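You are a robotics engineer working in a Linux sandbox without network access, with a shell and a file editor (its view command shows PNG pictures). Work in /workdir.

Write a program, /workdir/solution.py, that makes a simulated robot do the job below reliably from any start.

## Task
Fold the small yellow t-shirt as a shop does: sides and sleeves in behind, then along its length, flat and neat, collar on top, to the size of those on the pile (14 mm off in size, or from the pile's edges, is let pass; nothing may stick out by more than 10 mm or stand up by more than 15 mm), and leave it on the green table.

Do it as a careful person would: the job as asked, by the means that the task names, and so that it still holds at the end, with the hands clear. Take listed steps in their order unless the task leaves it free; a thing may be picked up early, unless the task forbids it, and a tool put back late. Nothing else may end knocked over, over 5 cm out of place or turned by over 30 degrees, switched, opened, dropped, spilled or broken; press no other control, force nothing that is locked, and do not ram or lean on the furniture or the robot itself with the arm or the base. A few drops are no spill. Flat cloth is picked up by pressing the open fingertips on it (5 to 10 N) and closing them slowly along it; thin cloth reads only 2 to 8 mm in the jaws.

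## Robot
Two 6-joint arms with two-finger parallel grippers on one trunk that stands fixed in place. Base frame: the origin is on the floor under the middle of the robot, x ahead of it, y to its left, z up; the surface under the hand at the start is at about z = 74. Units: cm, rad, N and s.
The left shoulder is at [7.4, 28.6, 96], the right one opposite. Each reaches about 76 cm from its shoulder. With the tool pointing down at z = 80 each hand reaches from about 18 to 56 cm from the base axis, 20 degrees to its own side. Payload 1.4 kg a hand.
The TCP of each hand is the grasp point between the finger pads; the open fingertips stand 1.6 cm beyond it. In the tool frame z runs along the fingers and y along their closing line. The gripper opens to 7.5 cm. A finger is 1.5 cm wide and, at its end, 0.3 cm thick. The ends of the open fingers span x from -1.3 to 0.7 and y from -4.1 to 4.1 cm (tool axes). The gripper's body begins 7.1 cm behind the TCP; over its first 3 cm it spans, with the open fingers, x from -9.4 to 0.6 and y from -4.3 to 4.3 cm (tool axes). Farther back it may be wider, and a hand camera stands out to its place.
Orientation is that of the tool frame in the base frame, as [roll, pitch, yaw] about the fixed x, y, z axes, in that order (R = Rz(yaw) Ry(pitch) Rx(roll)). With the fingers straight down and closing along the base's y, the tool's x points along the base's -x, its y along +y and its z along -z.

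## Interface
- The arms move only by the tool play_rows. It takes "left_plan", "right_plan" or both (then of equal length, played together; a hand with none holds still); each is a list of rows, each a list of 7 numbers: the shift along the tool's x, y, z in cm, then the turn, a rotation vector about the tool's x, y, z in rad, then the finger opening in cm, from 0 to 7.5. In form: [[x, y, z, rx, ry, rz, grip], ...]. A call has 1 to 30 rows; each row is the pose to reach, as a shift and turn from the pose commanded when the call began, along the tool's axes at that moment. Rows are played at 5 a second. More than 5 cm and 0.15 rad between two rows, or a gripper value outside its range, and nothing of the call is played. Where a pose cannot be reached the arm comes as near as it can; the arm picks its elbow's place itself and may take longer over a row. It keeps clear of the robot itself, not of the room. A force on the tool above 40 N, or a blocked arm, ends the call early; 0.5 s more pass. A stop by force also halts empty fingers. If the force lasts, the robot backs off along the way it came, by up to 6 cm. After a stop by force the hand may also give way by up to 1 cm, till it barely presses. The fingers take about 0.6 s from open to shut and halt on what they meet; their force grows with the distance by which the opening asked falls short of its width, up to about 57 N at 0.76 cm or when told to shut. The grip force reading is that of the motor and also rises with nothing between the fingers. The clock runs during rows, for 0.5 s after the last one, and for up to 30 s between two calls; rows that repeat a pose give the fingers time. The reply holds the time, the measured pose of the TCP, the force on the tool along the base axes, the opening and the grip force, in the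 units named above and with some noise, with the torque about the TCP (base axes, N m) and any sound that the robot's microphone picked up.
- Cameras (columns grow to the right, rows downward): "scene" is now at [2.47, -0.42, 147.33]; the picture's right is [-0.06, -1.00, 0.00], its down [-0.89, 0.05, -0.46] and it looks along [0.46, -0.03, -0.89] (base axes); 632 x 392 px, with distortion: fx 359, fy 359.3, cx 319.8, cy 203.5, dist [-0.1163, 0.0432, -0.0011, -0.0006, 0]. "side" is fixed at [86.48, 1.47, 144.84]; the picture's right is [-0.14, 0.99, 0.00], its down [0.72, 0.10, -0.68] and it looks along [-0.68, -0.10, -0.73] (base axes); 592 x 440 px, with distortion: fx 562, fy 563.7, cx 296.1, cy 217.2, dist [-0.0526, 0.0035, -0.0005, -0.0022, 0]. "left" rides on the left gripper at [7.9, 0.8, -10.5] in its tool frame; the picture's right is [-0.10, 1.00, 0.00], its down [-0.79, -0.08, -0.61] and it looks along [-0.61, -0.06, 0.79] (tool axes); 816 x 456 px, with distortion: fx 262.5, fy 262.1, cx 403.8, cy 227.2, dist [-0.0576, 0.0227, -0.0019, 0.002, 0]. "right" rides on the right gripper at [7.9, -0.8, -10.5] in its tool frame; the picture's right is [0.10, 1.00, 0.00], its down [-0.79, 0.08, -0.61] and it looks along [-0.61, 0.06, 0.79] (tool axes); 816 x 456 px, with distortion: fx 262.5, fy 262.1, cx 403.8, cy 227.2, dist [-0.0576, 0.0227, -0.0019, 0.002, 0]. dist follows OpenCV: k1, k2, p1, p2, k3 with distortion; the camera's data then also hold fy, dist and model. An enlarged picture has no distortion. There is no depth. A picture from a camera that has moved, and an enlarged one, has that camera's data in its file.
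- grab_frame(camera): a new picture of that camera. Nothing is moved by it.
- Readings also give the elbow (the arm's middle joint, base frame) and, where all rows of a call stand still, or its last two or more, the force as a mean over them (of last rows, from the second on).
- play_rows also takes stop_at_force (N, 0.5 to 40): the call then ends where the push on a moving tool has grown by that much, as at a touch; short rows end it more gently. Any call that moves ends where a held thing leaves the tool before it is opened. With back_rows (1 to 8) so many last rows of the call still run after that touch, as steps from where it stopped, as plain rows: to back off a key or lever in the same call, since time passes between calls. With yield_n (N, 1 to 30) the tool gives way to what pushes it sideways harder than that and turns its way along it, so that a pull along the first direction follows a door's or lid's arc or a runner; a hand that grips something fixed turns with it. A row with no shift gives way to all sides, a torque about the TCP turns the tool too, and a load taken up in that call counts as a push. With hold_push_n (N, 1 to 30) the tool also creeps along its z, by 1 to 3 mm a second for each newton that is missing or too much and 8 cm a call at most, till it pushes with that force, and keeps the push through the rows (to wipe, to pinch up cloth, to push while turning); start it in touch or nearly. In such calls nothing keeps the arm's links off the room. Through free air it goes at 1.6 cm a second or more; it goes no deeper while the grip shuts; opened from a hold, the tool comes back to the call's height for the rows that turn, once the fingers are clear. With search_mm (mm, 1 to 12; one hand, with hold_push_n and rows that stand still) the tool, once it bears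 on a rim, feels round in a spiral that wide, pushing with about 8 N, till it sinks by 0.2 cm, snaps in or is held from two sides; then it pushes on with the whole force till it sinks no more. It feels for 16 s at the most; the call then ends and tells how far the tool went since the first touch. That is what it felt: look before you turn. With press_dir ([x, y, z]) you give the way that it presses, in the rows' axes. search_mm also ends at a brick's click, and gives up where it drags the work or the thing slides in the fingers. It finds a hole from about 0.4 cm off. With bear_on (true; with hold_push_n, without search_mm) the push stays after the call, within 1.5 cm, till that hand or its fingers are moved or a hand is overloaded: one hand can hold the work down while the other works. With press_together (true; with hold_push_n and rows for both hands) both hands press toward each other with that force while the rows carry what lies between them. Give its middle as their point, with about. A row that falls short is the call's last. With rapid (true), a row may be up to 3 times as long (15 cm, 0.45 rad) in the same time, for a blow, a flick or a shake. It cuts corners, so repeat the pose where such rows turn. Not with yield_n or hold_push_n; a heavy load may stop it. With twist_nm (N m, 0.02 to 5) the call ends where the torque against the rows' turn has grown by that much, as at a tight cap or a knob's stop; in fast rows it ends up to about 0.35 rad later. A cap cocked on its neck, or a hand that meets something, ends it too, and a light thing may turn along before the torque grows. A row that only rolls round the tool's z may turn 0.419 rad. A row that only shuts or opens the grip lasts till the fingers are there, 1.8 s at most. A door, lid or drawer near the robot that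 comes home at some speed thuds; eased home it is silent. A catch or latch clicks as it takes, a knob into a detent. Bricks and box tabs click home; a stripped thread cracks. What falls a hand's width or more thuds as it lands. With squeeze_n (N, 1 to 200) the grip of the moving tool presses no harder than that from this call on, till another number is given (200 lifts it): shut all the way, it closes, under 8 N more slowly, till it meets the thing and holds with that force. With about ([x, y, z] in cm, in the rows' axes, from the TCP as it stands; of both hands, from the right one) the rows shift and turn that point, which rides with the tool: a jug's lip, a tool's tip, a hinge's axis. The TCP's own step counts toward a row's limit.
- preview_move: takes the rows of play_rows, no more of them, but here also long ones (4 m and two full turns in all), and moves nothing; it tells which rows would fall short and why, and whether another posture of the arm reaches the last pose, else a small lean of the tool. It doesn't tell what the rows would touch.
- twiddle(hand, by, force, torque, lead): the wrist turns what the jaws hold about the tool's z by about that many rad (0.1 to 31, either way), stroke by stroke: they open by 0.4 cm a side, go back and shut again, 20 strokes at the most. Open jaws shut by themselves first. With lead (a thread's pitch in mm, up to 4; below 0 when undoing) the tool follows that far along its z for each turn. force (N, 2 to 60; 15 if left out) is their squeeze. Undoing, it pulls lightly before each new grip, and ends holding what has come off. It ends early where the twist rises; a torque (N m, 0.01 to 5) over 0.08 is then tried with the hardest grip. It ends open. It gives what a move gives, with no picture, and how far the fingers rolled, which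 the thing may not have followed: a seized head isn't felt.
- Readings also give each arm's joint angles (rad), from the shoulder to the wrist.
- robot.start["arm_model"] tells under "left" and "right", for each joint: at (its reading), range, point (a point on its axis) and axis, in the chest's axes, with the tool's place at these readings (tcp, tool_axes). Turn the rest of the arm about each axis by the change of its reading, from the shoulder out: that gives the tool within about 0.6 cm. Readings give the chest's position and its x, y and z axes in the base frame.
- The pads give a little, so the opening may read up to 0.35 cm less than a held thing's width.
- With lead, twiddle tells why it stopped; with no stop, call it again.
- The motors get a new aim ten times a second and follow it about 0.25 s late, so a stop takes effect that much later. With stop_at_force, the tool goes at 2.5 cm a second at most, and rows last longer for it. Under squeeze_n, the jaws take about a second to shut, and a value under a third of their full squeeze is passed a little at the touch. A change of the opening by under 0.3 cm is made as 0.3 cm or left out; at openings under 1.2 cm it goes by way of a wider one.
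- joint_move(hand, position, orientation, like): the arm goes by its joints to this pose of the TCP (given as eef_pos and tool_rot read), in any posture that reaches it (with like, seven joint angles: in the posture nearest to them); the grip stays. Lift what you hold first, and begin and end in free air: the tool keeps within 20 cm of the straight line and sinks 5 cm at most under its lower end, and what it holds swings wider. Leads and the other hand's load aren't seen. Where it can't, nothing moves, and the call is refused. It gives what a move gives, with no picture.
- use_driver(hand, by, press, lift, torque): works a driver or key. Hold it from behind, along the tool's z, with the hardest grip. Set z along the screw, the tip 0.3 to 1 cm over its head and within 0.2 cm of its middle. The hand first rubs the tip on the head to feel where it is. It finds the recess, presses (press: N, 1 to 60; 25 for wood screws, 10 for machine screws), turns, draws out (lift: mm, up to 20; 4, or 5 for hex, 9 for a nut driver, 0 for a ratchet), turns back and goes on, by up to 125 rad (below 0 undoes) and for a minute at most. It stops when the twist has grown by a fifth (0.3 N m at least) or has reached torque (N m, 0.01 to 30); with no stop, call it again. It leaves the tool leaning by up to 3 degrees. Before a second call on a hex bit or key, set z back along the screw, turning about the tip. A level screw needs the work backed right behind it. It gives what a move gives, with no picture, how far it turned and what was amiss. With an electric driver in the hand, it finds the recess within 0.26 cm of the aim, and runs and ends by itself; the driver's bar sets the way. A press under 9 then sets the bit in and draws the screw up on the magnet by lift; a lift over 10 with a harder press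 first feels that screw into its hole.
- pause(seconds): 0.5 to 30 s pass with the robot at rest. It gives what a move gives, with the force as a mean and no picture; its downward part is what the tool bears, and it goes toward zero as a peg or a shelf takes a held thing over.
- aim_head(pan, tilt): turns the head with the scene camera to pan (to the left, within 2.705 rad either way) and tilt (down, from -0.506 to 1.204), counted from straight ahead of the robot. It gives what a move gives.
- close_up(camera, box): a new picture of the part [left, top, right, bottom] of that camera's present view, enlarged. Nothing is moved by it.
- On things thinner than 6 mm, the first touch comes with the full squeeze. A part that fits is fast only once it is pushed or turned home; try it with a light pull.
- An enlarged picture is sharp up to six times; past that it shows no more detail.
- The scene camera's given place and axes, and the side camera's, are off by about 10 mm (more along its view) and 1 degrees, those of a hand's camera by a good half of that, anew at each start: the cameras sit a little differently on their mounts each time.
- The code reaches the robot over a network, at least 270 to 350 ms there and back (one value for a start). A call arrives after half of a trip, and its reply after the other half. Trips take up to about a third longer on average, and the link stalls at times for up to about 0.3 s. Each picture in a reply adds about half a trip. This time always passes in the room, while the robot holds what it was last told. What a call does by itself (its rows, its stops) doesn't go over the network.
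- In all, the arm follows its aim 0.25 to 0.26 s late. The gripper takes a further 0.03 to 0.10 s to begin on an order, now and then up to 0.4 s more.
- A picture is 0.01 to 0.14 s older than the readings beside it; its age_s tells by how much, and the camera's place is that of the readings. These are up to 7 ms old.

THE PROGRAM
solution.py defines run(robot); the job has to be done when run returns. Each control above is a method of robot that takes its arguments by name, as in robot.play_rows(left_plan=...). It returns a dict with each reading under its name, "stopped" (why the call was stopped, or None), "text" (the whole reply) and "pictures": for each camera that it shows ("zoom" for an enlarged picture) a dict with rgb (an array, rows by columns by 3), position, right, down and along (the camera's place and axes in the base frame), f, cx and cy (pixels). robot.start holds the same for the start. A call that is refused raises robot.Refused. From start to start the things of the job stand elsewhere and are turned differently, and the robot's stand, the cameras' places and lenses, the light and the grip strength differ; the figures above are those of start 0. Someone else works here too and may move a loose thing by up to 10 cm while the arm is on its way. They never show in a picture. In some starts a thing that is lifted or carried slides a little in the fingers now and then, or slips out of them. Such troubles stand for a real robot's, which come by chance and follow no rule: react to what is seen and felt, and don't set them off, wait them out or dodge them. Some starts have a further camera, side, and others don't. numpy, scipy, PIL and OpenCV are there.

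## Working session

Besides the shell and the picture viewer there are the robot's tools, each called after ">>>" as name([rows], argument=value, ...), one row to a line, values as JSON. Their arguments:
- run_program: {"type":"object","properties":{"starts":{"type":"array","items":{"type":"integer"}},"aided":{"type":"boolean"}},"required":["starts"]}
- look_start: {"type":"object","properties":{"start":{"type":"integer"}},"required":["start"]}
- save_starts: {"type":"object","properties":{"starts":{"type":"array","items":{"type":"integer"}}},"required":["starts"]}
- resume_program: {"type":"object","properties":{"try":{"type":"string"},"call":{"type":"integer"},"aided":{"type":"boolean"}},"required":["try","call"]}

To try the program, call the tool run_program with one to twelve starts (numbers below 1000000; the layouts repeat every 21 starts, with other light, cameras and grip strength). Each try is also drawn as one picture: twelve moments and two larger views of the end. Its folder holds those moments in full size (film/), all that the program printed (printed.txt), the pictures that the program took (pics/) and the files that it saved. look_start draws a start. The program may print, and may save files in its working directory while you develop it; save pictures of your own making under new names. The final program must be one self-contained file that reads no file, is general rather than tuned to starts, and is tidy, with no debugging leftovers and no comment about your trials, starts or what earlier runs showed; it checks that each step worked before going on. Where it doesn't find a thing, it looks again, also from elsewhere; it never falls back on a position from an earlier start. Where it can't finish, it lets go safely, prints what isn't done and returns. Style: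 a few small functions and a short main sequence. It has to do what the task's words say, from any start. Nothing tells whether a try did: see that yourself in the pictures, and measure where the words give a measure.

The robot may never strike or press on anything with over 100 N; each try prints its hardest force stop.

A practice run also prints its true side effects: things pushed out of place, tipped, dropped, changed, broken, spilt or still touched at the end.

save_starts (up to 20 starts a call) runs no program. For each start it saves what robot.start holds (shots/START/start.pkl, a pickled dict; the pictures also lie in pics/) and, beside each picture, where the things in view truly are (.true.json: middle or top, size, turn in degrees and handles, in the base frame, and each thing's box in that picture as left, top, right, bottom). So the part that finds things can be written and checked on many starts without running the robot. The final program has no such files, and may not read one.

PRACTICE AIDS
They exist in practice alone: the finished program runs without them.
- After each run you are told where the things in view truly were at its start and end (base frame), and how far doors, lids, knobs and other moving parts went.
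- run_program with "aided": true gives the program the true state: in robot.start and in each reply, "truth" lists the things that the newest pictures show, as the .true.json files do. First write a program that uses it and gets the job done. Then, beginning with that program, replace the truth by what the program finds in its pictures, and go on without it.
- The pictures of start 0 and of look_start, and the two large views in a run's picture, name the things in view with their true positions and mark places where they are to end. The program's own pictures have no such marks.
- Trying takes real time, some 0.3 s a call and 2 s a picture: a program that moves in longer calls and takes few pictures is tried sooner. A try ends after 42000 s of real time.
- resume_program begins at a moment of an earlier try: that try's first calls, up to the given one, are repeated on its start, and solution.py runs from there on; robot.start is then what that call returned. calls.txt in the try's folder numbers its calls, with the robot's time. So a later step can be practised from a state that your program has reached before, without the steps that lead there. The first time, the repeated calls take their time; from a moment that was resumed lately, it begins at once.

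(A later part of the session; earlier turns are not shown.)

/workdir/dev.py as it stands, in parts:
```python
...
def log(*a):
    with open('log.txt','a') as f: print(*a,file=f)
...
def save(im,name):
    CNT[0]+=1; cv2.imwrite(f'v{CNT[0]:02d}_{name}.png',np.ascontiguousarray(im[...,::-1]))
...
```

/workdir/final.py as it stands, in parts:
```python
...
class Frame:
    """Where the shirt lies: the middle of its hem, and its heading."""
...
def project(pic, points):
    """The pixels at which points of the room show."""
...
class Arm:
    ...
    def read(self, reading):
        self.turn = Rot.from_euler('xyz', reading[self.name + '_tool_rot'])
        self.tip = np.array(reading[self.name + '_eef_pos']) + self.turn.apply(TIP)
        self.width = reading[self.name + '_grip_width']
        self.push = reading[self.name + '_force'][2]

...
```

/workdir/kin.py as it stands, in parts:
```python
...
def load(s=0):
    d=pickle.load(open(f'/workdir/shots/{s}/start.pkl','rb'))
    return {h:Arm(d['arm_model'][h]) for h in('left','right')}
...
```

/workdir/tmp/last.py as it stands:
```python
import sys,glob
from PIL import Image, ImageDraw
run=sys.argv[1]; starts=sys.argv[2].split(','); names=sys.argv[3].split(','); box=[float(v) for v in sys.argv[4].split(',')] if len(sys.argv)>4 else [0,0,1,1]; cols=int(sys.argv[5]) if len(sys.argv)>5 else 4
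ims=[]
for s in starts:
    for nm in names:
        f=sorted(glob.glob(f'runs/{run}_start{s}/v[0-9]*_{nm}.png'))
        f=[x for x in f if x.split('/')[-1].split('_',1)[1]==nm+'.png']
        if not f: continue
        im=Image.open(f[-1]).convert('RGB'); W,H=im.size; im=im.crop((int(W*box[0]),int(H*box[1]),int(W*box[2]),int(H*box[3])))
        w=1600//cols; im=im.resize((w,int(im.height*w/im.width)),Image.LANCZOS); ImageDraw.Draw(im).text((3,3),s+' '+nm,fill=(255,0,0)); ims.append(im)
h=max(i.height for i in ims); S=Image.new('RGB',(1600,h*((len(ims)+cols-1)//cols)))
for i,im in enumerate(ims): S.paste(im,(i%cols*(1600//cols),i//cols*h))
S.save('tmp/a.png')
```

View /workdir/tmp/a.png

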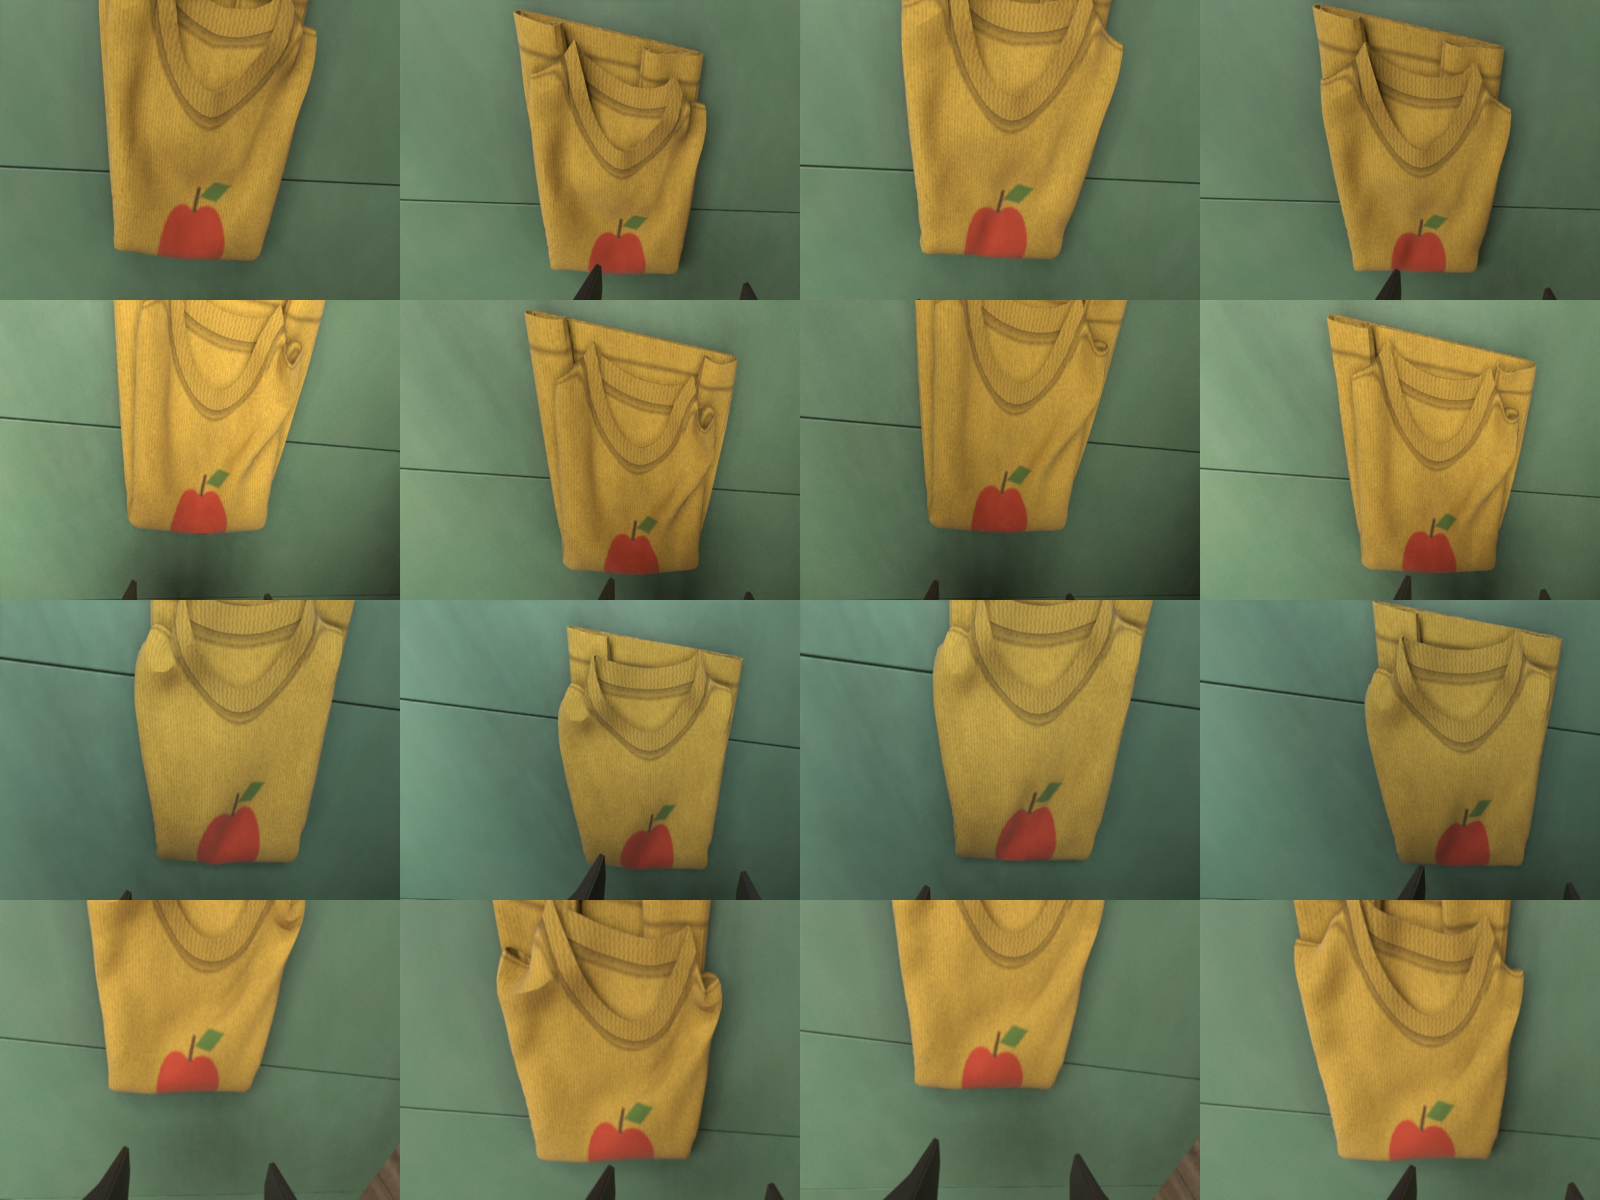

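```bash
cd /workdir; cat > tmp/st.py <<'E'
import pickle,sys,numpy as np,cv2,re,ast
sys.path.insert(0,'/workdir')
import importlib.util
src=''.join(l for l in open('/workdir/final.py') if not l.rstrip().endswith('#DEV')); S=type(sys)('S'); exec(src,S.__dict__)
def heights(F,p):
    F=S.Frame(*F); res=0.05; a=np.arange(20,-3,-res); s=np.arange(11.5,-11.5,-res); A,B=np.meshgrid(a,s,indexing='ij')
    def orth(q,z,d=(0,0)):
        P=F.origin+(A[...,None]+d[0])*F.u+(B[...,None]+d[1])*F.v+z*S.UP
        return cv2.remap(np.ascontiguousarray(q['rgb']),S.project(q,P).astype(np.float32),None,cv2.INTER_LINEAR)
    def hp(im):
        g=im[...,:2].astype(np.float32).mean(2); g=cv2.GaussianBlur(g,(0,0),1)-cv2.GaussianBlur(g,(0,0),5)
        return g/np.sqrt(cv2.GaussianBlur(g*g,(0,0),7)+0.5)
    zs=np.arange(-0.5,5.5,0.1); best=None
    H0=[hp(orth(p[0],z)) for z in zs]; col=orth(p[1],2.5); m=(col[...,0]>col[...,1]*1.05)
    for da in np.arange(-0.6,0.61,0.1):
        C=np.array([cv2.GaussianBlur(h*hp(orth(p[1],z,(da,0))),(0,0),7) for h,z in zip(H0,zs)])
        sc=C.max(0)[m].mean()
        if best is None or sc>best[0]: best=sc,da,C
    C=best[2]; Z=zs[C.argmax(0)]; ok=(C.max(0)>0.45)&m
    return col,Z,ok,best[:2]
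rows=[]
for nm in sys.argv[3].split(','):
    ims=[]
    for s in sys.argv[2].split(','):
        d=f'runs/{sys.argv[1]}_start{s}'; F,p=pickle.load(open(f'{d}/{nm}.pkl','rb')); col,Z,ok,b=heights(F,p)
        med=np.median(Z[ok]); print(s,nm,np.round(b,2),'median',round(med,1),'pct',np.percentile(Z[ok],[2,10,90,98,99.5]).round(1),ok.mean().round(2))
        c=cv2.applyColorMap(np.clip((Z-med+1.5)/3*255,0,255).astype(np.uint8),cv2.COLORMAP_JET); c[~ok]=0
        ims.append(cv2.resize((c*0.6+col[...,::-1]*0.4).astype(np.uint8),(400,400)))
    rows.append(np.hstack(ims))
cv2.imwrite('tmp/a.png',np.vstack(rows))
E
time python3 tmp/st.py 018 7,13,19,10 E,P
```

```text
7 E [ 0.72 -0.  ] median 3.4 pct [1.6 2.6 4.6 5.3 5.4] 0.35
13 E [0.6 0.2] median 0.2 pct [-0.5 -0.5  3.2  5.   5.4] 0.28
19 E [ 0.59 -0.4 ] median 0.3 pct [-0.5 -0.5  4.   5.4  5.4] 0.26
10 E [ 0.7 -0. ] median 2.9 pct [1.3 1.8 4.2 5.4 5.4] 0.29
7 P [ 0.74 -0.  ] median 3.2 pct [1.7 2.6 4.1 5.1 5.4] 0.37
13 P [0.5 0.2] median 0.2 pct [-0.5 -0.5  2.9  4.5  5.1] 0.23
19 P [ 0.56 -0.3 ] median 0.2 pct [-0.5 -0.5  1.8  5.1  5.4] 0.24
10 P [ 0.7 -0. ] median 2.7 pct [1.2 1.6 4.1 5.4 5.4] 0.29
real	3m4.081s
user	2m31.146s
sys	0m35.927s
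```

View /workdir/tmp/a.png

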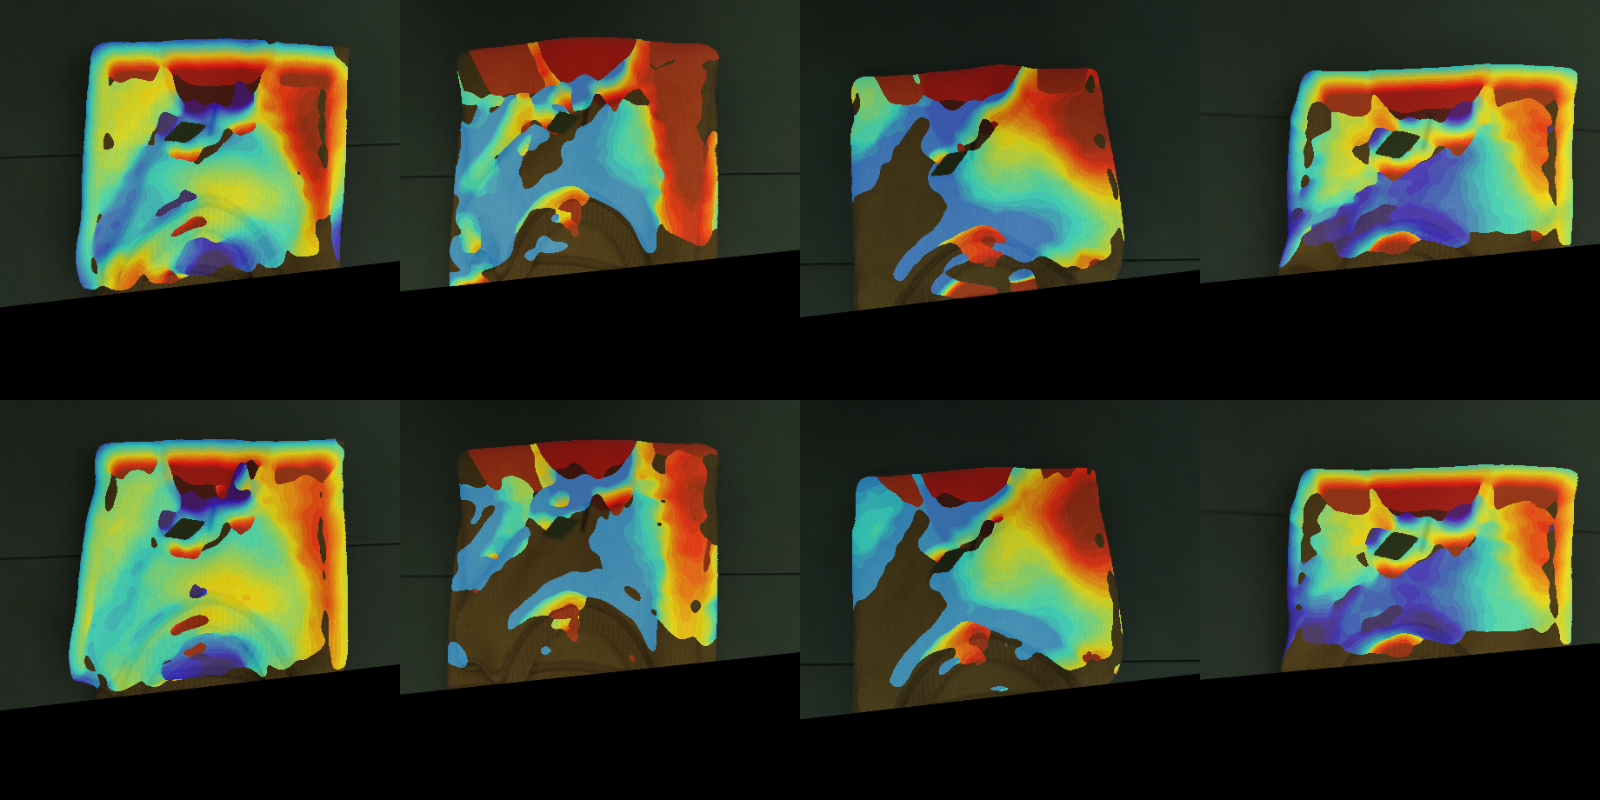

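```bash
cd /workdir; ls runs/018_start*/*_side.png | grep -E "E_side|P_side" | tr '\n' ' '; python3 tmp/last.py 018 7,13,19,10 S0_side,E_side,P_side 0.1,0.1,0.9,0.9 6
```

```text
runs/018_start0/v10_E_side.png runs/018_start0/v13_P_side.png runs/018_start10/v18_E_side.png runs/018_start10/v21_P_side.png runs/018_start13/v18_E_side.png runs/018_start13/v21_P_side.png runs/018_start17/v20_E_side.png runs/018_start17/v23_P_side.png runs/018_start19/v18_E_side.png runs/018_start19/v21_P_side.png runs/018_start3/v21_E_side.png runs/018_start3/v24_P_side.png runs/018_start6/v16_E_side.png runs/018_start6/v19_P_side.png runs/018_start7/v18_E_side.png runs/018_start7/v21_P_side.png 
```

View /workdir/tmp/a.png

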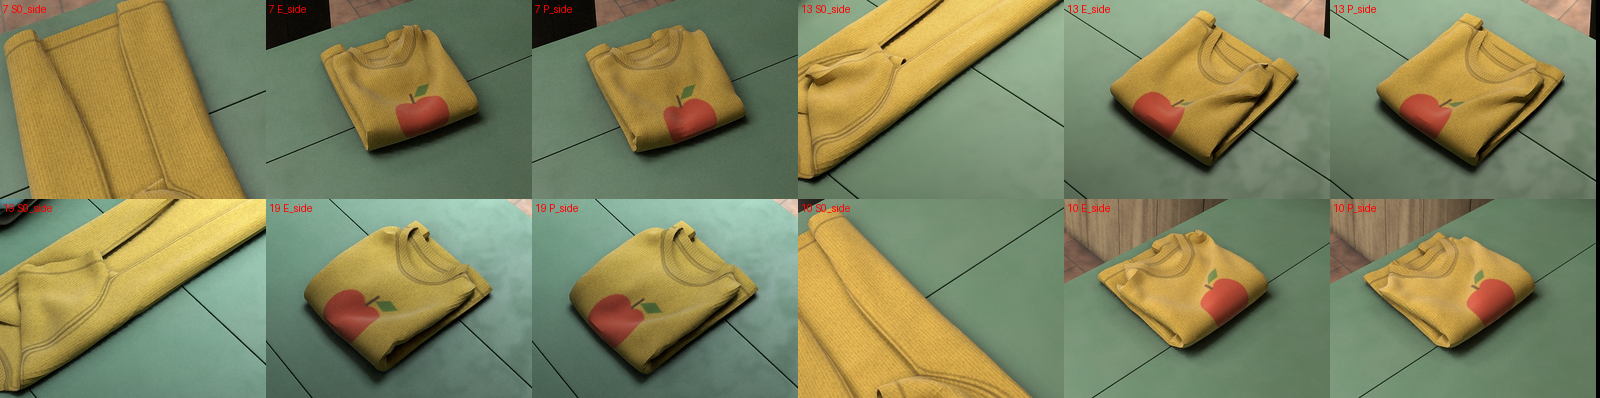

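```bash
cd /workdir; grep -m1 -B3 -A6 '  !' runs/018_start1/log.txt | cut -c1-420; cat kin.py | head -40; for s in 3 6 7 13; do echo == $s; awk '/AT S1/{f=1} f' runs/018_start$s/log.txt | grep -E "sight|MISS|TRY|CORN" | head -22 | cut -c1-150; done
```

```text
   prof [7.5 7.6 7.6 7.6 7.6 7.5 7.2 6.7]
[140s/1316] fold_length l tip [35.9 16.  90.2] F [1.6, 0.2, 0.3] w 5.82
[140s/1316] fold_length r tip [ 29.7  -33.23  90.34] F [0.2, -1.3, 0.0] w 4.06
      ! ['right hand out of reach, approached as far as the arm can: row 14 (row 14: joint 6 at its end (1 is at the shoulder); short by 1.3 cm and 0.087 rad)']
   sight left  at [35.66 14.84 90.56] off [ 1.49 -0.4  -0.21] turn [1.4 4.5 0.6] q 0.99 n 420
   sight right  at [ 29.7  -33.23  90.34] off [ 1.89 -1.17 -0.12] turn [ 1.9 -2.2 -2.2] q 0.0 n 0
UPSET the shirt is not where it was seen
[143s/1326] let_go l tip [35.74 14.92 97.72] F [0.1, 0.3, -1.3] w 5.82
[143s/1326] let_go r tip [ 29.68 -33.2   97.96] F [0.8, -0.1, -0.1] w 4.06
[146s/1334] park l tip [30.54 23.6  96.16] F [0.9, -0.4, 1.4] w 5.82
import numpy as np, pickle
from scipy.spatial.transform import Rotation as Rot
class Arm:
    def __init__(s, m, chest=(0,0,96.0)):
        idx=[0,1,3,4,5,6]
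        s.at=np.array(m['at'])[idx]; s.rng=np.array(m['range'])[idx]
        s.p=np.array(m['point'])[idx]+chest; s.a=np.array(m['axis'])[idx]; s.a/=np.linalg.norm(s.a,axis=1)[:,None]
        s.tcp=np.array(m['tcp'])+chest; s.R=np.array(m['tool_axes']).T
    def fk(s,q,jac=False):
        R=np.eye(3); t=np.zeros(3); P=[];A=[]
        for p,a,d in zip(s.p,s.a,q-s.at):
            P.append(R@p+t);A.append(R@a)
            Ri=Rot.from_rotvec(a*d).as_matrix()
            t=t+R@(p-Ri@p); R=R@Ri
        x=R@s.tcp+t
        if jac:
            P=np.array(P);A=np.array(A)
            return x,R@s.R,np.vstack([np.cross(A,x-P).T,A.T]),P
        return x,R@s.R
    def ik(s,x,R,q=None,n=60):
        q=s.at.copy() if q is None else q.copy()
        for i in range(n):
            xx,RR,J,_=s.fk(q,True)
            e=np.r_[x-xx,20*Rot.from_matrix(R@RR.T).as_rotvec()]
            if np.linalg.norm(e)<0.02: break
            J=J*np.array([1,1,1,20,20,20])[:,None]
            d=np.linalg.solve(J.T@J+1.0*np.eye(6),J.T@e)
            d*=min(1,0.4/np.abs(d).max())
            q=np.clip(q+d,s.rng[:,0],s.rng[:,1])
        return q,np.linalg.norm(e)
def tool(az,tilt):
    return Rot.from_euler('z',az).as_matrix()@Rot.from_euler('y',-tilt).as_matrix()@np.diag([-1.,1,-1])
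def load(s=0):
    d=pickle.load(open(f'/workdir/shots/{s}/start.pkl','rb'))
    return {h:Arm(d['arm_model'][h]) for h in('left','right')}
if __name__=='__main__':
    A=load()['right']
    for z in (75.5,82,90):
      for tilt in range(-15,90,15):
        ok=[]
== 3
   sight left  at [41.7   8.89 84.53] off [ 2.13 -0.9  -0.81] turn [ 2.  -1.9  0.9] q 0.93 n 514
   sight right  at [ 41.26 -12.65  84.47] off [ 1.87 -0.03 -0.94] turn [ 0.4  4.3 -4.4] q 0.83 n 567
   sight left  at [59.36  6.44 78.94] off [ 2.31 -0.33 -0.63] turn [ 1.8 -1.9  0.1] q 0.98 n 308
   sight right  at [60.01 -7.1  79.18] off [ 1.86  0.08 -0.7 ] turn [ 2.   3.4 -3.3] q 0.99 n 415
   sight left TOUCH at [59.06  6.53 74.14] off [ 2.31 -0.56 -0.2 ] turn [ 2.4 -2.6  0. ] q 0.98 n 363
   sight right TOUCH at [60.88 -6.58 74.14] off [ 2.48  1.26 -0.74] turn [ 0.7  2.5 -3. ] q 0.97 n 337
   MISS [ 0.16 -0.06 -0.  ] [-0.8  -1.07 -0.  ]
   sight right TOUCH at [59.71 -7.86 74.13] off [ 1.87  0.92 -0.53] turn [ 0.2  3.1 -4.3] q 0.98 n 299
   MISS [ 0.37  0.21 -0.  ]
   TRY 0 ['left']
   sight right  at [59.27 -6.44 78.39] off [ 0.91  0.73 -1.37] turn [ 1.7  4.8 -4.5] q 1.0 n 356
   sight right TOUCH at [59.49 -7.54 74.1 ] off [ 0.85  0.92 -0.73] turn [ 0.4  4.2 -4.5] q 0.98 n 318
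   MISS [ 0.44  0.03 -0.  ]
   TRY 1 ['left']
   sight right  at [59.88 -6.4  79.18] off [ 0.58  1.21 -1.56] turn [ 1.1  6.1 -4.5] q 1.0 n 326
   sight right TOUCH at [59.44 -7.96 74.08] off [ 0.52  1.13 -0.71] turn [-1.   5.7 -4.8] q 0.98 n 302
   MISS [ 0.33  0.59 -0.  ]
   TRY 2 ['left']
   sight right  at [47.08 -5.29 80.29] off [ 0.84 -0.44 -0.23] turn [-1.2  2.9 -4.7] q 0.8 n 551
   MISS [-0.24 -0.34 -0.  ]
   sight left  at [40.77 11.8  85.17] off [ 2.06 -0.92 -0.91] turn [ 1.8 -2.   0.8] q 0.72 n 500
   sight right  at [41.3  -9.75 84.42] off [ 1.3  -0.31 -0.92] turn [-0.5  3.2 -4.3] q 0.81 n 542
== 6
   sight left  at [42.21 10.19 85.48] off [-0.45 -0.48 -0.6 ] turn [ 3.5  1.7 -1.7] q 0.86 n 508
   sight right  at [41.05 -9.51 84.66] off [-1.81  0.14 -0.52] turn [ 0.8 -1.7 -4. ] q 0.85 n 542
   sight left  at [61.01  7.89 78.65] off [-0.86 -0.6  -0.85] turn [ 2.8  0.9 -2.1] q 0.95 n 387
   sight right  at [62.12 -5.41 79.24] off [-1.44 -0.34 -0.15] turn [ 2.5 -2.2 -2.8] q 0.96 n 438
   sight left TOUCH at [61.68  7.8  74.17] off [-0.48 -1.12 -0.83] turn [ 0.9  0.3 -1.8] q 0.99 n 339
   sight right TOUCH at [62.23 -4.87 74.14] off [-0.97  0.54  0.06] turn [ 1.3 -2.4 -2.6] q 0.97 n 435
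   MISS [-0.45  0.48 -0.  ] [-0.44 -0.5  -0.  ]
   TRY 0 ['left']
   sight right  at [60.95 -4.59 78.69] off [-2.2   0.16 -0.49] turn [ 0.7 -2.3 -0.5] q 0.96 n 398
   sight right TOUCH at [61.89 -5.03 74.15] off [-1.79  0.71  0.1 ] turn [ 0.7 -2.4 -0.7] q 0.99 n 434
   MISS [-0.25 -0.2  -0.  ]
   TRY 1 ['left']
   sight right  at [61.11 -4.34 78.67] off [-2.64  0.76 -0.72] turn [-1.7 -0.7  0.1] q 1.0 n 345
   sight right TOUCH at [61.12 -5.67 74.11] off [-2.44  0.73  0.37] turn [-2.4 -1.5 -0. ] q 0.99 n 388
   MISS [ 0.35  0.58 -0.  ]
   TRY 2 ['left']
   sight right  at [48.6  -0.63 79.67] off [-1.49 -0.2   0.05] turn [-1.2 -2.4 -2.3] q 1.0 n 492
   MISS [ 0.02 -0.01 -0.  ]
   sight left  at [41.36 11.   85.07] off [-0.53 -0.63 -1.15] turn [ 2.3  0.9 -1.6] q 0.8 n 508
   sight right  at [ 40.5  -10.99  84.63] off [-1.53  0.35 -0.19] turn [ 0.  -1.6 -3.7] q 0.79 n 539
   sight left  at [61.24  6.74 79.04] off [-0.82 -0.8  -1.03] turn [ 1.6  1.1 -2.8] q 0.95 n 339
   sight right  at [62.01 -7.12 79.  ] off [-1.38 -0.22 -0.09] turn [ 2.1 -2.2 -2.3] q 0.96 n 431
== 7
   sight left  at [41.63  9.97 85.04] off [ 1.67 -1.23 -0.68] turn [ 3.7  0.3 -1. ] q 0.92 n 518
   sight right  at [40.85 -9.95 84.68] off [ 1.87 -0.11 -0.21] turn [-1.9 -2.5 -1.9] q 0.9 n 540
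   sight left  at [60.05  8.97 78.81] off [ 1.9  -0.74 -0.85] turn [ 1.8 -0.2 -1.5] q 0.87 n 462
   sight right  at [60.04 -5.37 78.71] off [ 1.5   0.13 -0.2 ] turn [-0.5 -2.6 -1.7] q 1.0 n 400
   sight left TOUCH at [59.98  8.36 74.13] off [ 1.94 -1.2  -0.82] turn [ 2.6 -0.4 -1.4] q 0.96 n 299
   sight right TOUCH at [60.38 -5.33 74.12] off [1.75 1.18 0.03] turn [-2.1 -3.5 -1.2] q 0.93 n 370
   MISS [-0.2   0.48 -0.  ] [-0.04 -0.76 -0.  ]
   TRY 0 ['left', 'right']
   CORNERS [34.43  6.93] [34.48 -6.88] PICK [32.48  5.57] [32.41 -5.24]
== 13
   sight left  at [41.22 10.48 84.43] off [ 0.98  0.79 -0.95] turn [3.8 1.5 3.8] q 0.9 n 515
   sight right  at [ 40.7  -10.14  84.5 ] off [ 1.15  1.31 -0.51] turn [-0.7 -1.1 -1.6] q 0.93 n 562
   sight left  at [60.34  7.61 78.97] off [ 0.96  0.92 -0.82] turn [2.1 0.7 3. ] q 0.99 n 340
   sight right  at [60.3  -6.83 79.52] off [ 1.    1.26 -0.09] turn [-0.5 -1.8 -1.1] q 0.97 n 451
   sight left TOUCH at [61.8   7.16 74.17] off [ 2.45  0.01 -0.8 ] turn [ 3.  -0.8  3. ] q 0.96 n 390
   sight right TOUCH at [61.56 -6.28 74.14] off [ 2.26  2.19 -0.08] turn [-2.2 -2.6 -0.5] q 0.93 n 367
   MISS [-1.51  0.67 -0.  ] [-1.31 -0.87 -0.  ]
   sight left TOUCH at [59.41  7.9  74.15] off [ 1.21  0.21 -0.78] turn [3.9 0.  3.1] q 0.95 n 350
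   sight right TOUCH at [59.15 -7.99 74.16] off [1.43 1.51 0.15] turn [-0.6 -2.1 -2.5] q 0.95 n 320
   MISS [ 0.88 -0.08 -0.  ] [ 1.09  0.83 -0.  ]
   TRY 0 []
   sight left  at [59.41  6.53 78.69] off [ 0.17  0.06 -1.  ] turn [ 2.5 -0.1  1.9] q 0.96 n 323
   sight right  at [59.28 -6.94 78.95] off [-0.03  1.1  -0.09] turn [ 1.8 -2.  -0.1] q 0.87 n 508
   sight left TOUCH at [61.04  7.35 74.17] off [ 1.05 -0.35 -0.73] turn [ 2.5 -1.   2.6] q 0.99 n 354
   sight right TOUCH at [60.97 -6.25 74.13] off [ 0.52  1.94 -0.07] turn [ 4.2 -1.8  0.4] q 0.9 n 393
   MISS [-0.9   0.32 -0.  ] [-0.87 -0.75 -0.  ]
   TRY 1 ['left', 'right']
   CORNERS [34.5   6.87] [34.33 -6.97] PICK [33.12  5.51] [32.93 -5.2 ]
```

```bash
cd /workdir; ls runs/018_start6/pics | wc -l; ls runs/018_start6/pics | grep -v json | tr '\n' ' ' | cut -c1-1500; echo;  for s in 3 6; do awk '/AT S1/{f=1} f' runs/018_start$s/log.txt | grep -E "\] (touch|pinch) " | head -22 | cut -c1-110; echo; done
```

```text
172
000_left.png 000_right.png 000_scene.png 000_side.png 003_scene.png 004_zoom.png 006_scene.png 007_zoom.png 009_left.png 013_right.png 016_right.png 025_scene.png 026_zoom.png 028_right.png 031_right.png 036_right.png 041_zoom.png 045_zoom.png 048_zoom.png 050_zoom.png 057_scene.png 058_zoom.png 059_zoom.png 062_right.png 071_scene.png 072_zoom.png 074_right.png 077_right.png 082_right.png 087_zoom.png 090_zoom.png 092_zoom.png 095_zoom.png 101_scene.png 102_zoom.png 103_zoom.png 105_right.png 114_scene.png 115_zoom.png 118_left.png 119_right.png 121_left.png 122_right.png 127_left.png 128_right.png 132_right.png 137_right.png 141_right.png 147_right.png 153_scene.png 154_zoom.png 156_right.png 164_scene.png 165_zoom.png 167_left.png 168_right.png 171_left.png 172_right.png 177_left.png 178_right.png 183_zoom.png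 185_zoom.png 190_scene.png 191_zoom.png 193_right.png 201_scene.png 202_zoom.png 203_zoom.png 204_zoom.png 206_right.png 207_zoom.png 209_right.png 210_zoom.png 212_right.png 213_zoom.png 222_scene.png 223_zoom.png 224_zoom.png 225_zoom.png 227_right.png 228_zoom.png 230_right.png 231_zoom.png 233_right.png 234_zoom.png 236_zoom.png 

[174s/1580] touch l tip [58.98  6.64 76.32] F [2.1, -0.2, 0.1] w 4.62
[174s/1580] touch r tip [59.8  -7.97 75.95] F [2.2, 0.2, 0.0] w 4.4
[176s/1605] touch l tip [59.06  6.77 73.71] F [1.1, 1.3, 6.4] w 4.62
[176s/1605] touch r tip [60.27 -7.76 74.18] F [-0.6, -0.6, 5.8] w 4.4
[180s/1663] touch r tip [59.42 -8.3  76.97] F [2.1, 1.5, -0.7] w 4.4
[182s/1690] touch r tip [59.31 -8.72 74.52] F [1.4, 0.5, -0.6] w 4.4
[184s/1706] touch r tip [59.42 -8.89 73.98] F [0.1, 0.4, 3.4] w 4.4
[185s/1721] touch r tip [59.71 -8.71 73.96] F [-0.6, -0.1, 8.0] w 4.4
[188s/1758] pinch l tip [58.    5.2  73.71] F [2.1, 1.0, 4.7] w 0.15
[188s/1758] pinch r tip [58.62 -7.35 74.12] F [1.1, -1.0, 5.6] w 0.0
[189s/1775] pinch l tip [57.95  5.28 76.27] F [-2.5, 1.0, 0.0] w 0.15
[189s/1775] pinch r tip [58.76 -7.41 77.18] F [-0.2, -1.3, 0.0] w 0.0
[193s/1826] touch r tip [59.38 -7.93 75.92] F [1.0, 0.3, 0.3] w 4.48
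[195s/1858] touch r tip [59.55 -7.73 73.46] F [0.9, 0.6, 5.3] w 4.48
[198s/1905] pinch r tip [58.16 -6.08 73.52] F [1.7, -1.0, 3.5] w 0.0
[199s/1921] pinch r tip [58.24 -6.17 76.05] F [-1.3, 0.0, 0.1] w 0.0
[203s/1971] touch r tip [59.3  -7.7  75.68] F [1.3, -0.1, 1.5] w 4.48
[205s/1995] touch r tip [59.18 -8.04 73.29] F [-0.9, 0.0, 1.5] w 4.48
[207s/2016] touch r tip [59.51 -7.87 73.24] F [-0.5, 0.6, 6.9] w 4.48
[210s/2064] pinch r tip [58.24 -6.51 73.36] F [1.3, -0.9, 4.0] w 0.0
[211s/2082] pinch r tip [58.7  -6.7  76.54] F [-1.9, -0.5, 1.0] w 0.0
[226s/2133] touch r tip [46.32 -4.53 75.48] F [-2.7, -0.8, -0.1] w 3.4

[159s/1390] touch l tip [60.7   8.37 76.29] F [0.0, -0.5, 0.2] w 4.53
[159s/1390] touch r tip [61.56 -6.03 75.99] F [2.9, 0.1, 0.1] w 4.4
[161s/1414] touch l tip [61.3   8.3  74.14] F [-0.2, 1.0, 6.5] w 4.53
[161s/1414] touch r tip [61.45 -5.84 74.  ] F [-0.3, -1.0, 2.4] w 4.4
[162s/1434] touch r tip [61.76 -5.75 73.93] F [0.5, -0.2, 6.9] w 4.4
[166s/1494] pinch l tip [60.3   6.93 74.24] F [2.2, 0.5, 5.1] w 0.25
[166s/1494] pinch r tip [60.52 -4.36 73.86] F [3.0, 0.2, 4.9] w 0.0
[167s/1523] pinch l tip [60.55  7.11 77.46] F [-2.0, 0.4, -0.5] w 0.25
[167s/1523] pinch r tip [60.81 -4.5  76.93] F [2.7, 0.8, -0.5] w 0.0
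[171s/1577] touch r tip [60.83 -5.71 75.41] F [-4.4, 0.0, -0.9] w 4.46
[173s/1605] touch r tip [61.32 -5.64 73.67] F [1.1, 0.5, 0.8] w 4.46
[174s/1626] touch r tip [61.48 -5.58 73.56] F [2.3, 1.5, 4.9] w 4.46
[177s/1671] pinch r tip [60.   -4.2  73.52] F [1.7, -0.3, 3.7] w 0.0
[178s/1686] pinch r tip [60.29 -4.29 76.65] F [-4.0, -1.5, 0.7] w 0.0
[181s/1728] touch r tip [60.97 -5.33 75.9 ] F [-3.4, -1.1, 0.6] w 4.46
[183s/1752] touch r tip [60.67 -5.63 73.18] F [-3.5, -0.1, 2.6] w 4.46
[184s/1776] touch r tip [60.85 -5.63 73.12] F [3.1, 1.1, 4.0] w 4.46
[186s/1797] touch r tip [60.93 -5.64 73.02] F [2.0, 0.2, 5.9] w 4.46
[188s/1847] pinch r tip [59.86 -4.49 73.07] F [2.3, -0.9, 4.8] w 0.0
[190s/1868] pinch r tip [60.21 -4.42 76.28] F [-3.1, -1.7, 0.6] w 0.0
[205s/1918] touch r tip [47.43 -0.24 75.94] F [0.0, 0.5, 0.3] w 3.29
[207s/1934] touch r tip [47.26  0.14 74.32] F [0.4, -0.4, 11.0] w 3.32
```

```bash
cd /workdir; python3 - <<'E'
from PIL import Image
import glob
fs=['runs/018_start6/pics/%s.png'%n for n in('127_left','128_right','137_right','147_right')]
fs+= [f for f in sorted(glob.glob('runs/018_start3/pics/1[3-9]*_[lr]*.png'))][4:12]
print(fs[4:])
S=Image.new('RGB',(1600,900))
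for i,f in enumerate(fs[:12]):
    im=Image.open(f).crop((290,180,530,360)).resize((400,300),Image.LANCZOS); S.paste(im,(i%4*400,i//4*300))
S.save('tmp/a.png')
E
```

```text
['runs/018_start3/pics/146_right.png', 'runs/018_start3/pics/151_right.png', 'runs/018_start3/pics/155_right.png', 'runs/018_start3/pics/164_right.png', 'runs/018_start3/pics/175_left.png', 'runs/018_start3/pics/176_right.png', 'runs/018_start3/pics/178_left.png', 'runs/018_start3/pics/180_right.png']
```

View /workdir/tmp/a.png

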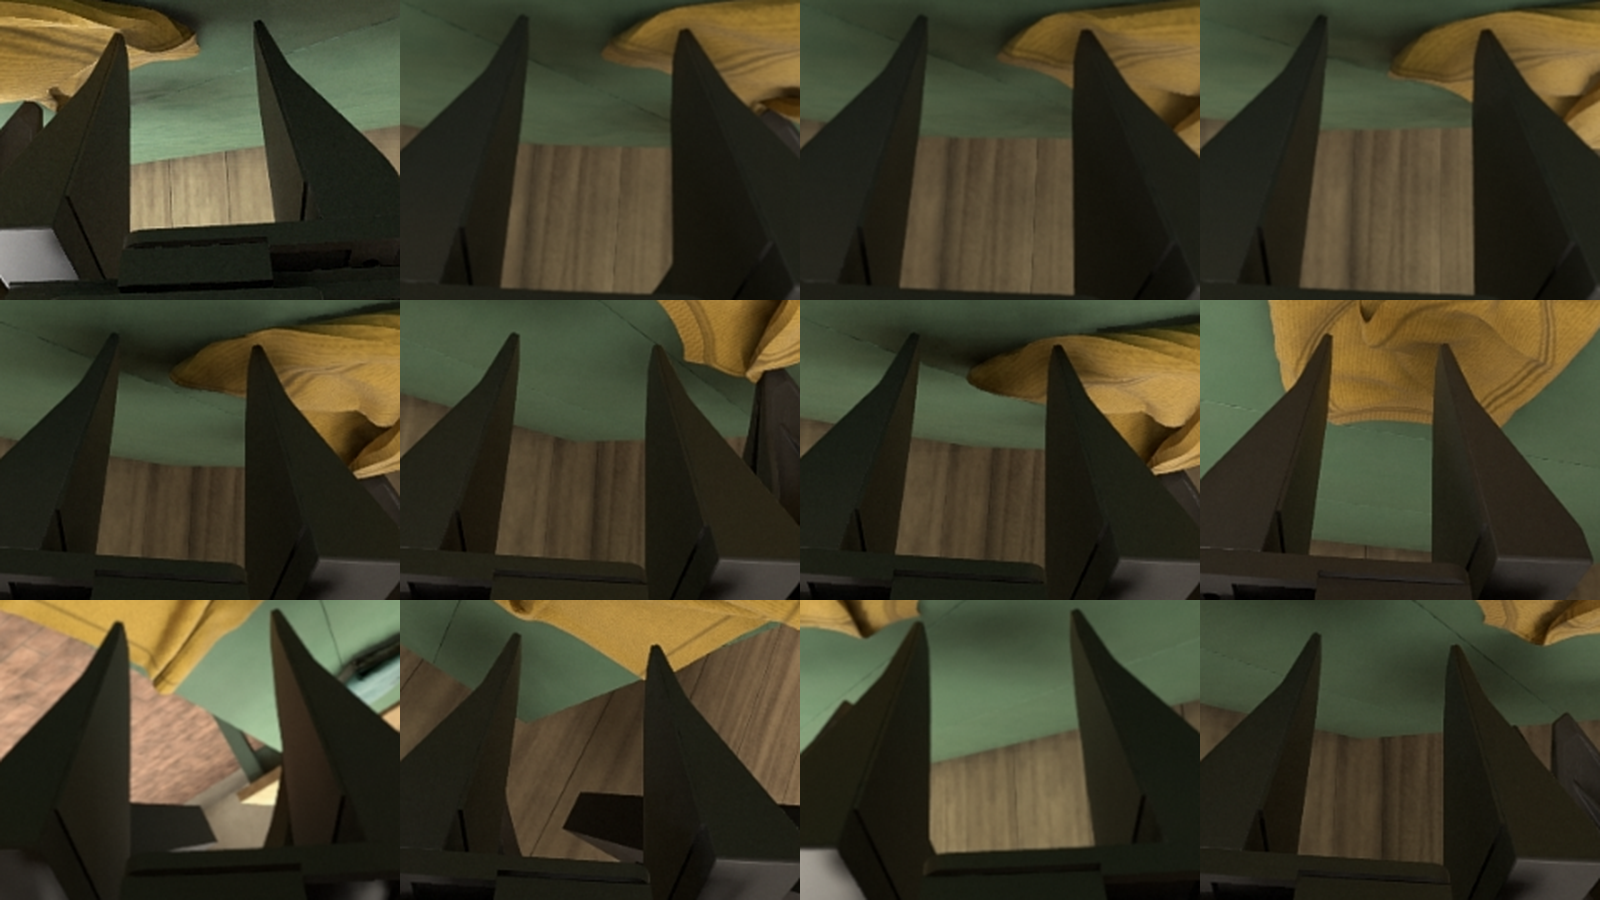

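```bash
cd /workdir; cat > tmp/shp.py <<'E'
import re,glob,sys,numpy as np
def vec(t): return np.array([float(x) for x in re.findall(r'-?\d+\.?\d*',t)])
SG={'left':1,'right':-1}
for run in sys.argv[1].split(','):
  for d in sorted(glob.glob(f'runs/{run}_start*')):
    L=open(d+'/log.txt').read().split('\n'); on=False; st={h:{} for h in SG}; out=[]; k=0
    for l in L:
        if l.startswith('LAST') or '] fold_length' in l: on=True
        if '] park' in l and run>='018': on=False
        if not on: continue
        m=re.search(r'sight (left|right) (TOUCH)?.*turn (\[.*?\])',l)
        if m: st[m[1]]['T' if (m[2] or 'press' in l or st[m[1]].get('pressed')) else 'H']=vec(m[3]); st[m[1]]['last']=m[1]
        if 'TOUCH' in l and m: st[m[1]]['order']=True
        if 'MISS' in l:
            if run>='018':
                hs=[h for h in SG if st[h].pop('order',0)]
                for h,v in zip(hs,re.findall(r'\[.*?\]',l)): st[h]['miss']=vec(v)
            else:
                for h,v in re.findall(r"'(left|right)': array\((\[.*?\])",l): st[h]['miss']=vec(v)
        m=re.search(r'\] (pinch|shut) ([lr])\w* tip (\[.*?\]) F (\[.*?\]) w (\S+)',l)
        if m:
            h={'l':'left','r':'right'}[m[2]]; F=vec(m[4])
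            if F[2]>2.5 or m[1]=='shut':
                S=st[h]; dg=np.array([.766,SG[h]*.643]); ms=S.get('miss',np.zeros(3))[:2]; tw=S.get('T',np.zeros(3))-S.get('H',np.zeros(3))
                out.append(f"{m[2]} d{ms@dg:+.1f} t{ms@[-.643,SG[h]*.766]:+.1f} F{F[2]:.0f} w{float(m[5]):.2f}")
    print(run,d.split('start')[1].rjust(2),' | '.join(out))
E
python3 tmp/shp.py 016,017,018; grep -h LAST runs/016*/log.txt | cut -c1-120 | head -14; grep -h LAST runs/017*/log.txt | cut -c30-110
```

```text
016  0 l d-4.1 t-5.7 F0 w0.00 | r d+0.2 t+0.8 F4 w0.21 | l d-3.2 t-5.9 F-1 w0.00 | l d-3.2 t-6.0 F-0 w0.00 | l d-3.4 t-5.7 F-0 w0.00
016  1 l d+6.1 t+4.3 F-1 w0.00 | r d+0.7 t-0.3 F4 w0.00 | l d+0.2 t-0.7 F-1 w0.00 | r d+0.9 t-0.2 F3 w0.19 | l d-0.2 t-0.4 F0 w0.00 | l d+0.3 t-0.8 F-0 w0.00
016 10 l d+0.6 t+0.3 F4 w0.00 | r d+0.1 t+0.8 F4 w0.19 | l d+0.1 t-0.2 F2 w0.00 | l d+0.3 t-0.9 F2 w0.00 | l d+0.7 t-0.0 F3 w0.19
016 11 l d+0.8 t+0.3 F1 w0.18 | r d+0.0 t-0.4 F2 w0.00 | r d+0.0 t-0.3 F-1 w0.00 | r d+1.3 t+1.3 F-1 w0.00 | r d+0.2 t+3.2 F1 w0.00
016 13 l d+0.7 t+0.3 F4 w0.15 | r d+0.1 t-0.0 F4 w0.00 | r d+0.1 t+0.4 F4 w0.21
016 15 l d-0.5 t-0.4 F2 w0.00 | r d+0.3 t-0.4 F5 w0.32 | l d-0.2 t-0.4 F1 w0.00 | l d-0.8 t-3.0 F-1 w0.00 | l d-0.0 t-2.2 F0 w0.00
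016 17 l d-0.2 t-0.0 F4 w0.00 | r d-0.2 t+0.1 F3 w0.27 | l d+0.1 t-0.4 F3 w0.18
016 19 l d+4.8 t+3.5 F0 w0.00 | r d+0.2 t+1.2 F2 w0.20 | l d+5.0 t+3.1 F-1 w0.00 | l d+6.2 t+4.6 F-1 w0.00 | l d+5.0 t+3.0 F-0 w0.00
016  3 l d+0.1 t-0.5 F3 w0.22 | r d+0.3 t+0.8 F4 w0.26
016  5 l d-1.1 t-1.9 F0 w0.00 | r d+0.4 t-1.1 F1 w0.00 | l d+0.8 t+0.2 F4 w0.17 | r d+1.1 t+0.8 F2 w0.18
016  6 l d+0.5 t-0.6 F1 w0.00 | r d+1.8 t+0.8 F2 w0.19 | l d+0.9 t+0.3 F4 w0.00 | l d+0.2 t+0.1 F1 w0.00 | l d+0.5 t-0.1 F2 w0.00
016  7 l d-0.6 t-1.7 F1 w0.00 | r d+0.9 t-0.3 F0 w0.32 | l d-0.6 t-1.1 F1 w0.00 | l d-0.4 t-1.7 F1 w0.00 | l d+0.4 t-0.2 F4 w0.00
017  0 l d-0.1 t+0.3 F6 w0.24 | r d+0.1 t+0.5 F4 w0.24
017  1 l d-0.0 t+0.7 F6 w0.26 | r d-0.4 t+0.1 F5 w0.22
017 10 l d+0.1 t+0.6 F4 w0.22 | r d+0.3 t+0.6 F5 w0.22
017 11 l d+0.0 t+0.6 F4 w0.18 | r d+0.2 t+0.8 F4 w0.20
017 13 l d-0.2 t+0.4 F3 w0.36 | r d-0.3 t+0.4 F5 w0.36
017 15 l d+0.3 t+1.1 F5 w0.17 | r d+0.2 t+0.4 F4 w0.17
017 17 l d+0.3 t-0.3 F3 w0.30 | r d-0.2 t+0.3 F5 w0.21
017 19 l d-0.4 t+0.6 F4 w0.31 | r d-0.2 t+0.3 F4 w0.23
017  3 l d+0.1 t+0.0 F4 w0.15 | r d-0.1 t+0.7 F6 w0.18
017  5 l d+0.1 t+0.4 F4 w0.33 | r d+0.1 t+0.5 F5 w0.23
017  6 l d+1.6 t+0.7 F2 w0.00 | r d-0.4 t+0.7 F5 w0.19 | l d+0.7 t-0.2 F4 w0.15
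017  7 l d+0.0 t+0.8 F4 w0.20 | r d+0.3 t+0.6 F5 w0.20
018  0 
018  1 
018 10 l d-0.2 t+0.7 F5 w0.16 | r d+0.4 t+0.7 F3 w0.24
018 11 
018 13 l d+0.6 t-0.6 F3 w0.00 | r d+0.3 t-1.3 F3 w0.00 | l d-0.5 t+0.8 F4 w0.15 | r d-0.2 t+1.1 F6 w0.15
018 15 
018 17 l d+0.6 t+0.1 F4 w0.18 | r d+0.7 t+0.5 F5 w0.18
018 19 l d-0.2 t+0.8 F4 w0.25 | r d-0.2 t+0.5 F5 w0.20
018  3 l d+0.1 t-0.1 F5 w0.15 | r d+0.1 t-0.4 F6 w0.00 | r d+0.3 t-0.3 F4 w0.00 | r d-0.1 t-0.7 F4 w0.00 | l d-0.2 t-0.0 F5 w0.18 | r d-0.4 t+0.9 F5 w0.15
018  5 
018  6 l d-0.0 t+0.7 F5 w0.25 | r d-0.0 t+0.7 F5 w0.00 | r d-0.1 t+0.3 F4 w0.00 | r d-0.1 t-0.7 F5 w0.00 | l d-0.2 t+0.6 F4 w0.19 | r d-0.1 t+0.2 F5 w0.15
018  7 l d+0.2 t+0.5 F4 w0.22 | r d+0.5 t+0.6 F4 w0.17
LAST [38.74 -1.52 -0.12  1.  ] (50, 110) apex 6 spread 1.3 sweep False {'left': np.float64(7.974082640414242), 'right': 
LAST [38.51 -0.05 -0.1   1.  ] (50, 110) apex 6 spread 0.5 sweep False {'left': np.float64(7.5413899404591405), 'right':
LAST [35.85 -0.18 -0.08  1.  ] (50, 110) apex 11 spread 0.5 sweep True {'left': np.float64(8.141088792026236), 'right': 
LAST [39.72  0.18  0.11  1.  ] (50, 110) apex 11 spread 1.3 sweep True {'left': np.float64(7.406205192785576), 'right': 
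LAST [32.48 -0.26 -0.05  1.  ] (50, 110) apex 8 spread 1.3 sweep True {'left': np.float64(7.123797873055464), 'right': n
LAST [36.91  3.83 -0.31  1.  ] (50, 110) apex 8 spread 0.5 sweep False {'left': np.float64(7.837472977959467), 'right': 
LAST [35.79 -2.3  -0.14  1.  ] (50, 110) apex 11 spread 1.3 sweep False {'left': np.float64(7.3567885670866255), 'right'
LAST [37.25 -1.86 -0.1   1.  ] (50, 110) apex 11 spread 0.5 sweep False {'left': np.float64(8.064546060470077), 'right':
LAST [36.77  2.01 -0.    1.  ] (50, 110) apex 6 spread 1.3 sweep True {'left': np.float64(8.046557821244868), 'right': n
LAST [36.43  2.52 -0.03  1.  ] (50, 110) apex 6 spread 0.5 sweep True {'left': np.float64(8.035502441020986), 'right': n
LAST [35.62  1.08 -0.01  1.  ] (50, 110) apex 8 spread 0.5 sweep True {'left': np.float64(8.078961245799212), 'right': n
LAST [38.01  1.09 -0.05  1.  ] (50, 110) apex 8 spread 1.3 sweep False {'left': np.float64(7.979875579061907), 'right': 
] (50, 110) apex 6 spread 1.0 depth 2.7 [7.33 7.57 7.9  8.43]
] (50, 110) apex 6 spread 0.6 depth 2.7 [8.11 7.48 7.48 7.41]
] (50, 110) apex 8 spread 1.0 depth 2.2 [ 8.72  7.87 11.52  6.35]
] (50, 110) apex 8 spread 1.4 depth 2.2 [7.98 8.01 7.53 8.55]
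] (50, 110) apex 8 spread 1.0 depth 2.7 [7.75 8.09 7.76 7.72]
] (50, 110) apex 6 spread 1.0 depth 2.2 [7.61 7.51 7.59 7.35]
] (50, 110) apex 8 spread 0.6 depth 2.2 [7.71 7.52 7.91 7.49]
] (50, 110) apex 8 spread 1.4 depth 2.7 [7.83 7.29 8.09 7.44]
] (50, 110) apex 6 spread 0.6 depth 2.2 [7.99 8.26 9.25 7.63]
] (50, 110) apex 6 spread 1.4 depth 2.7 [8.12 7.76 8.24 7.52]
] (50, 110) apex 8 spread 0.6 depth 2.7 [8.02 7.61 6.75 7.3 ]
] (50, 110) apex 6 spread 1.4 depth 2.2 [7.4  7.71 7.85 7.66]
```

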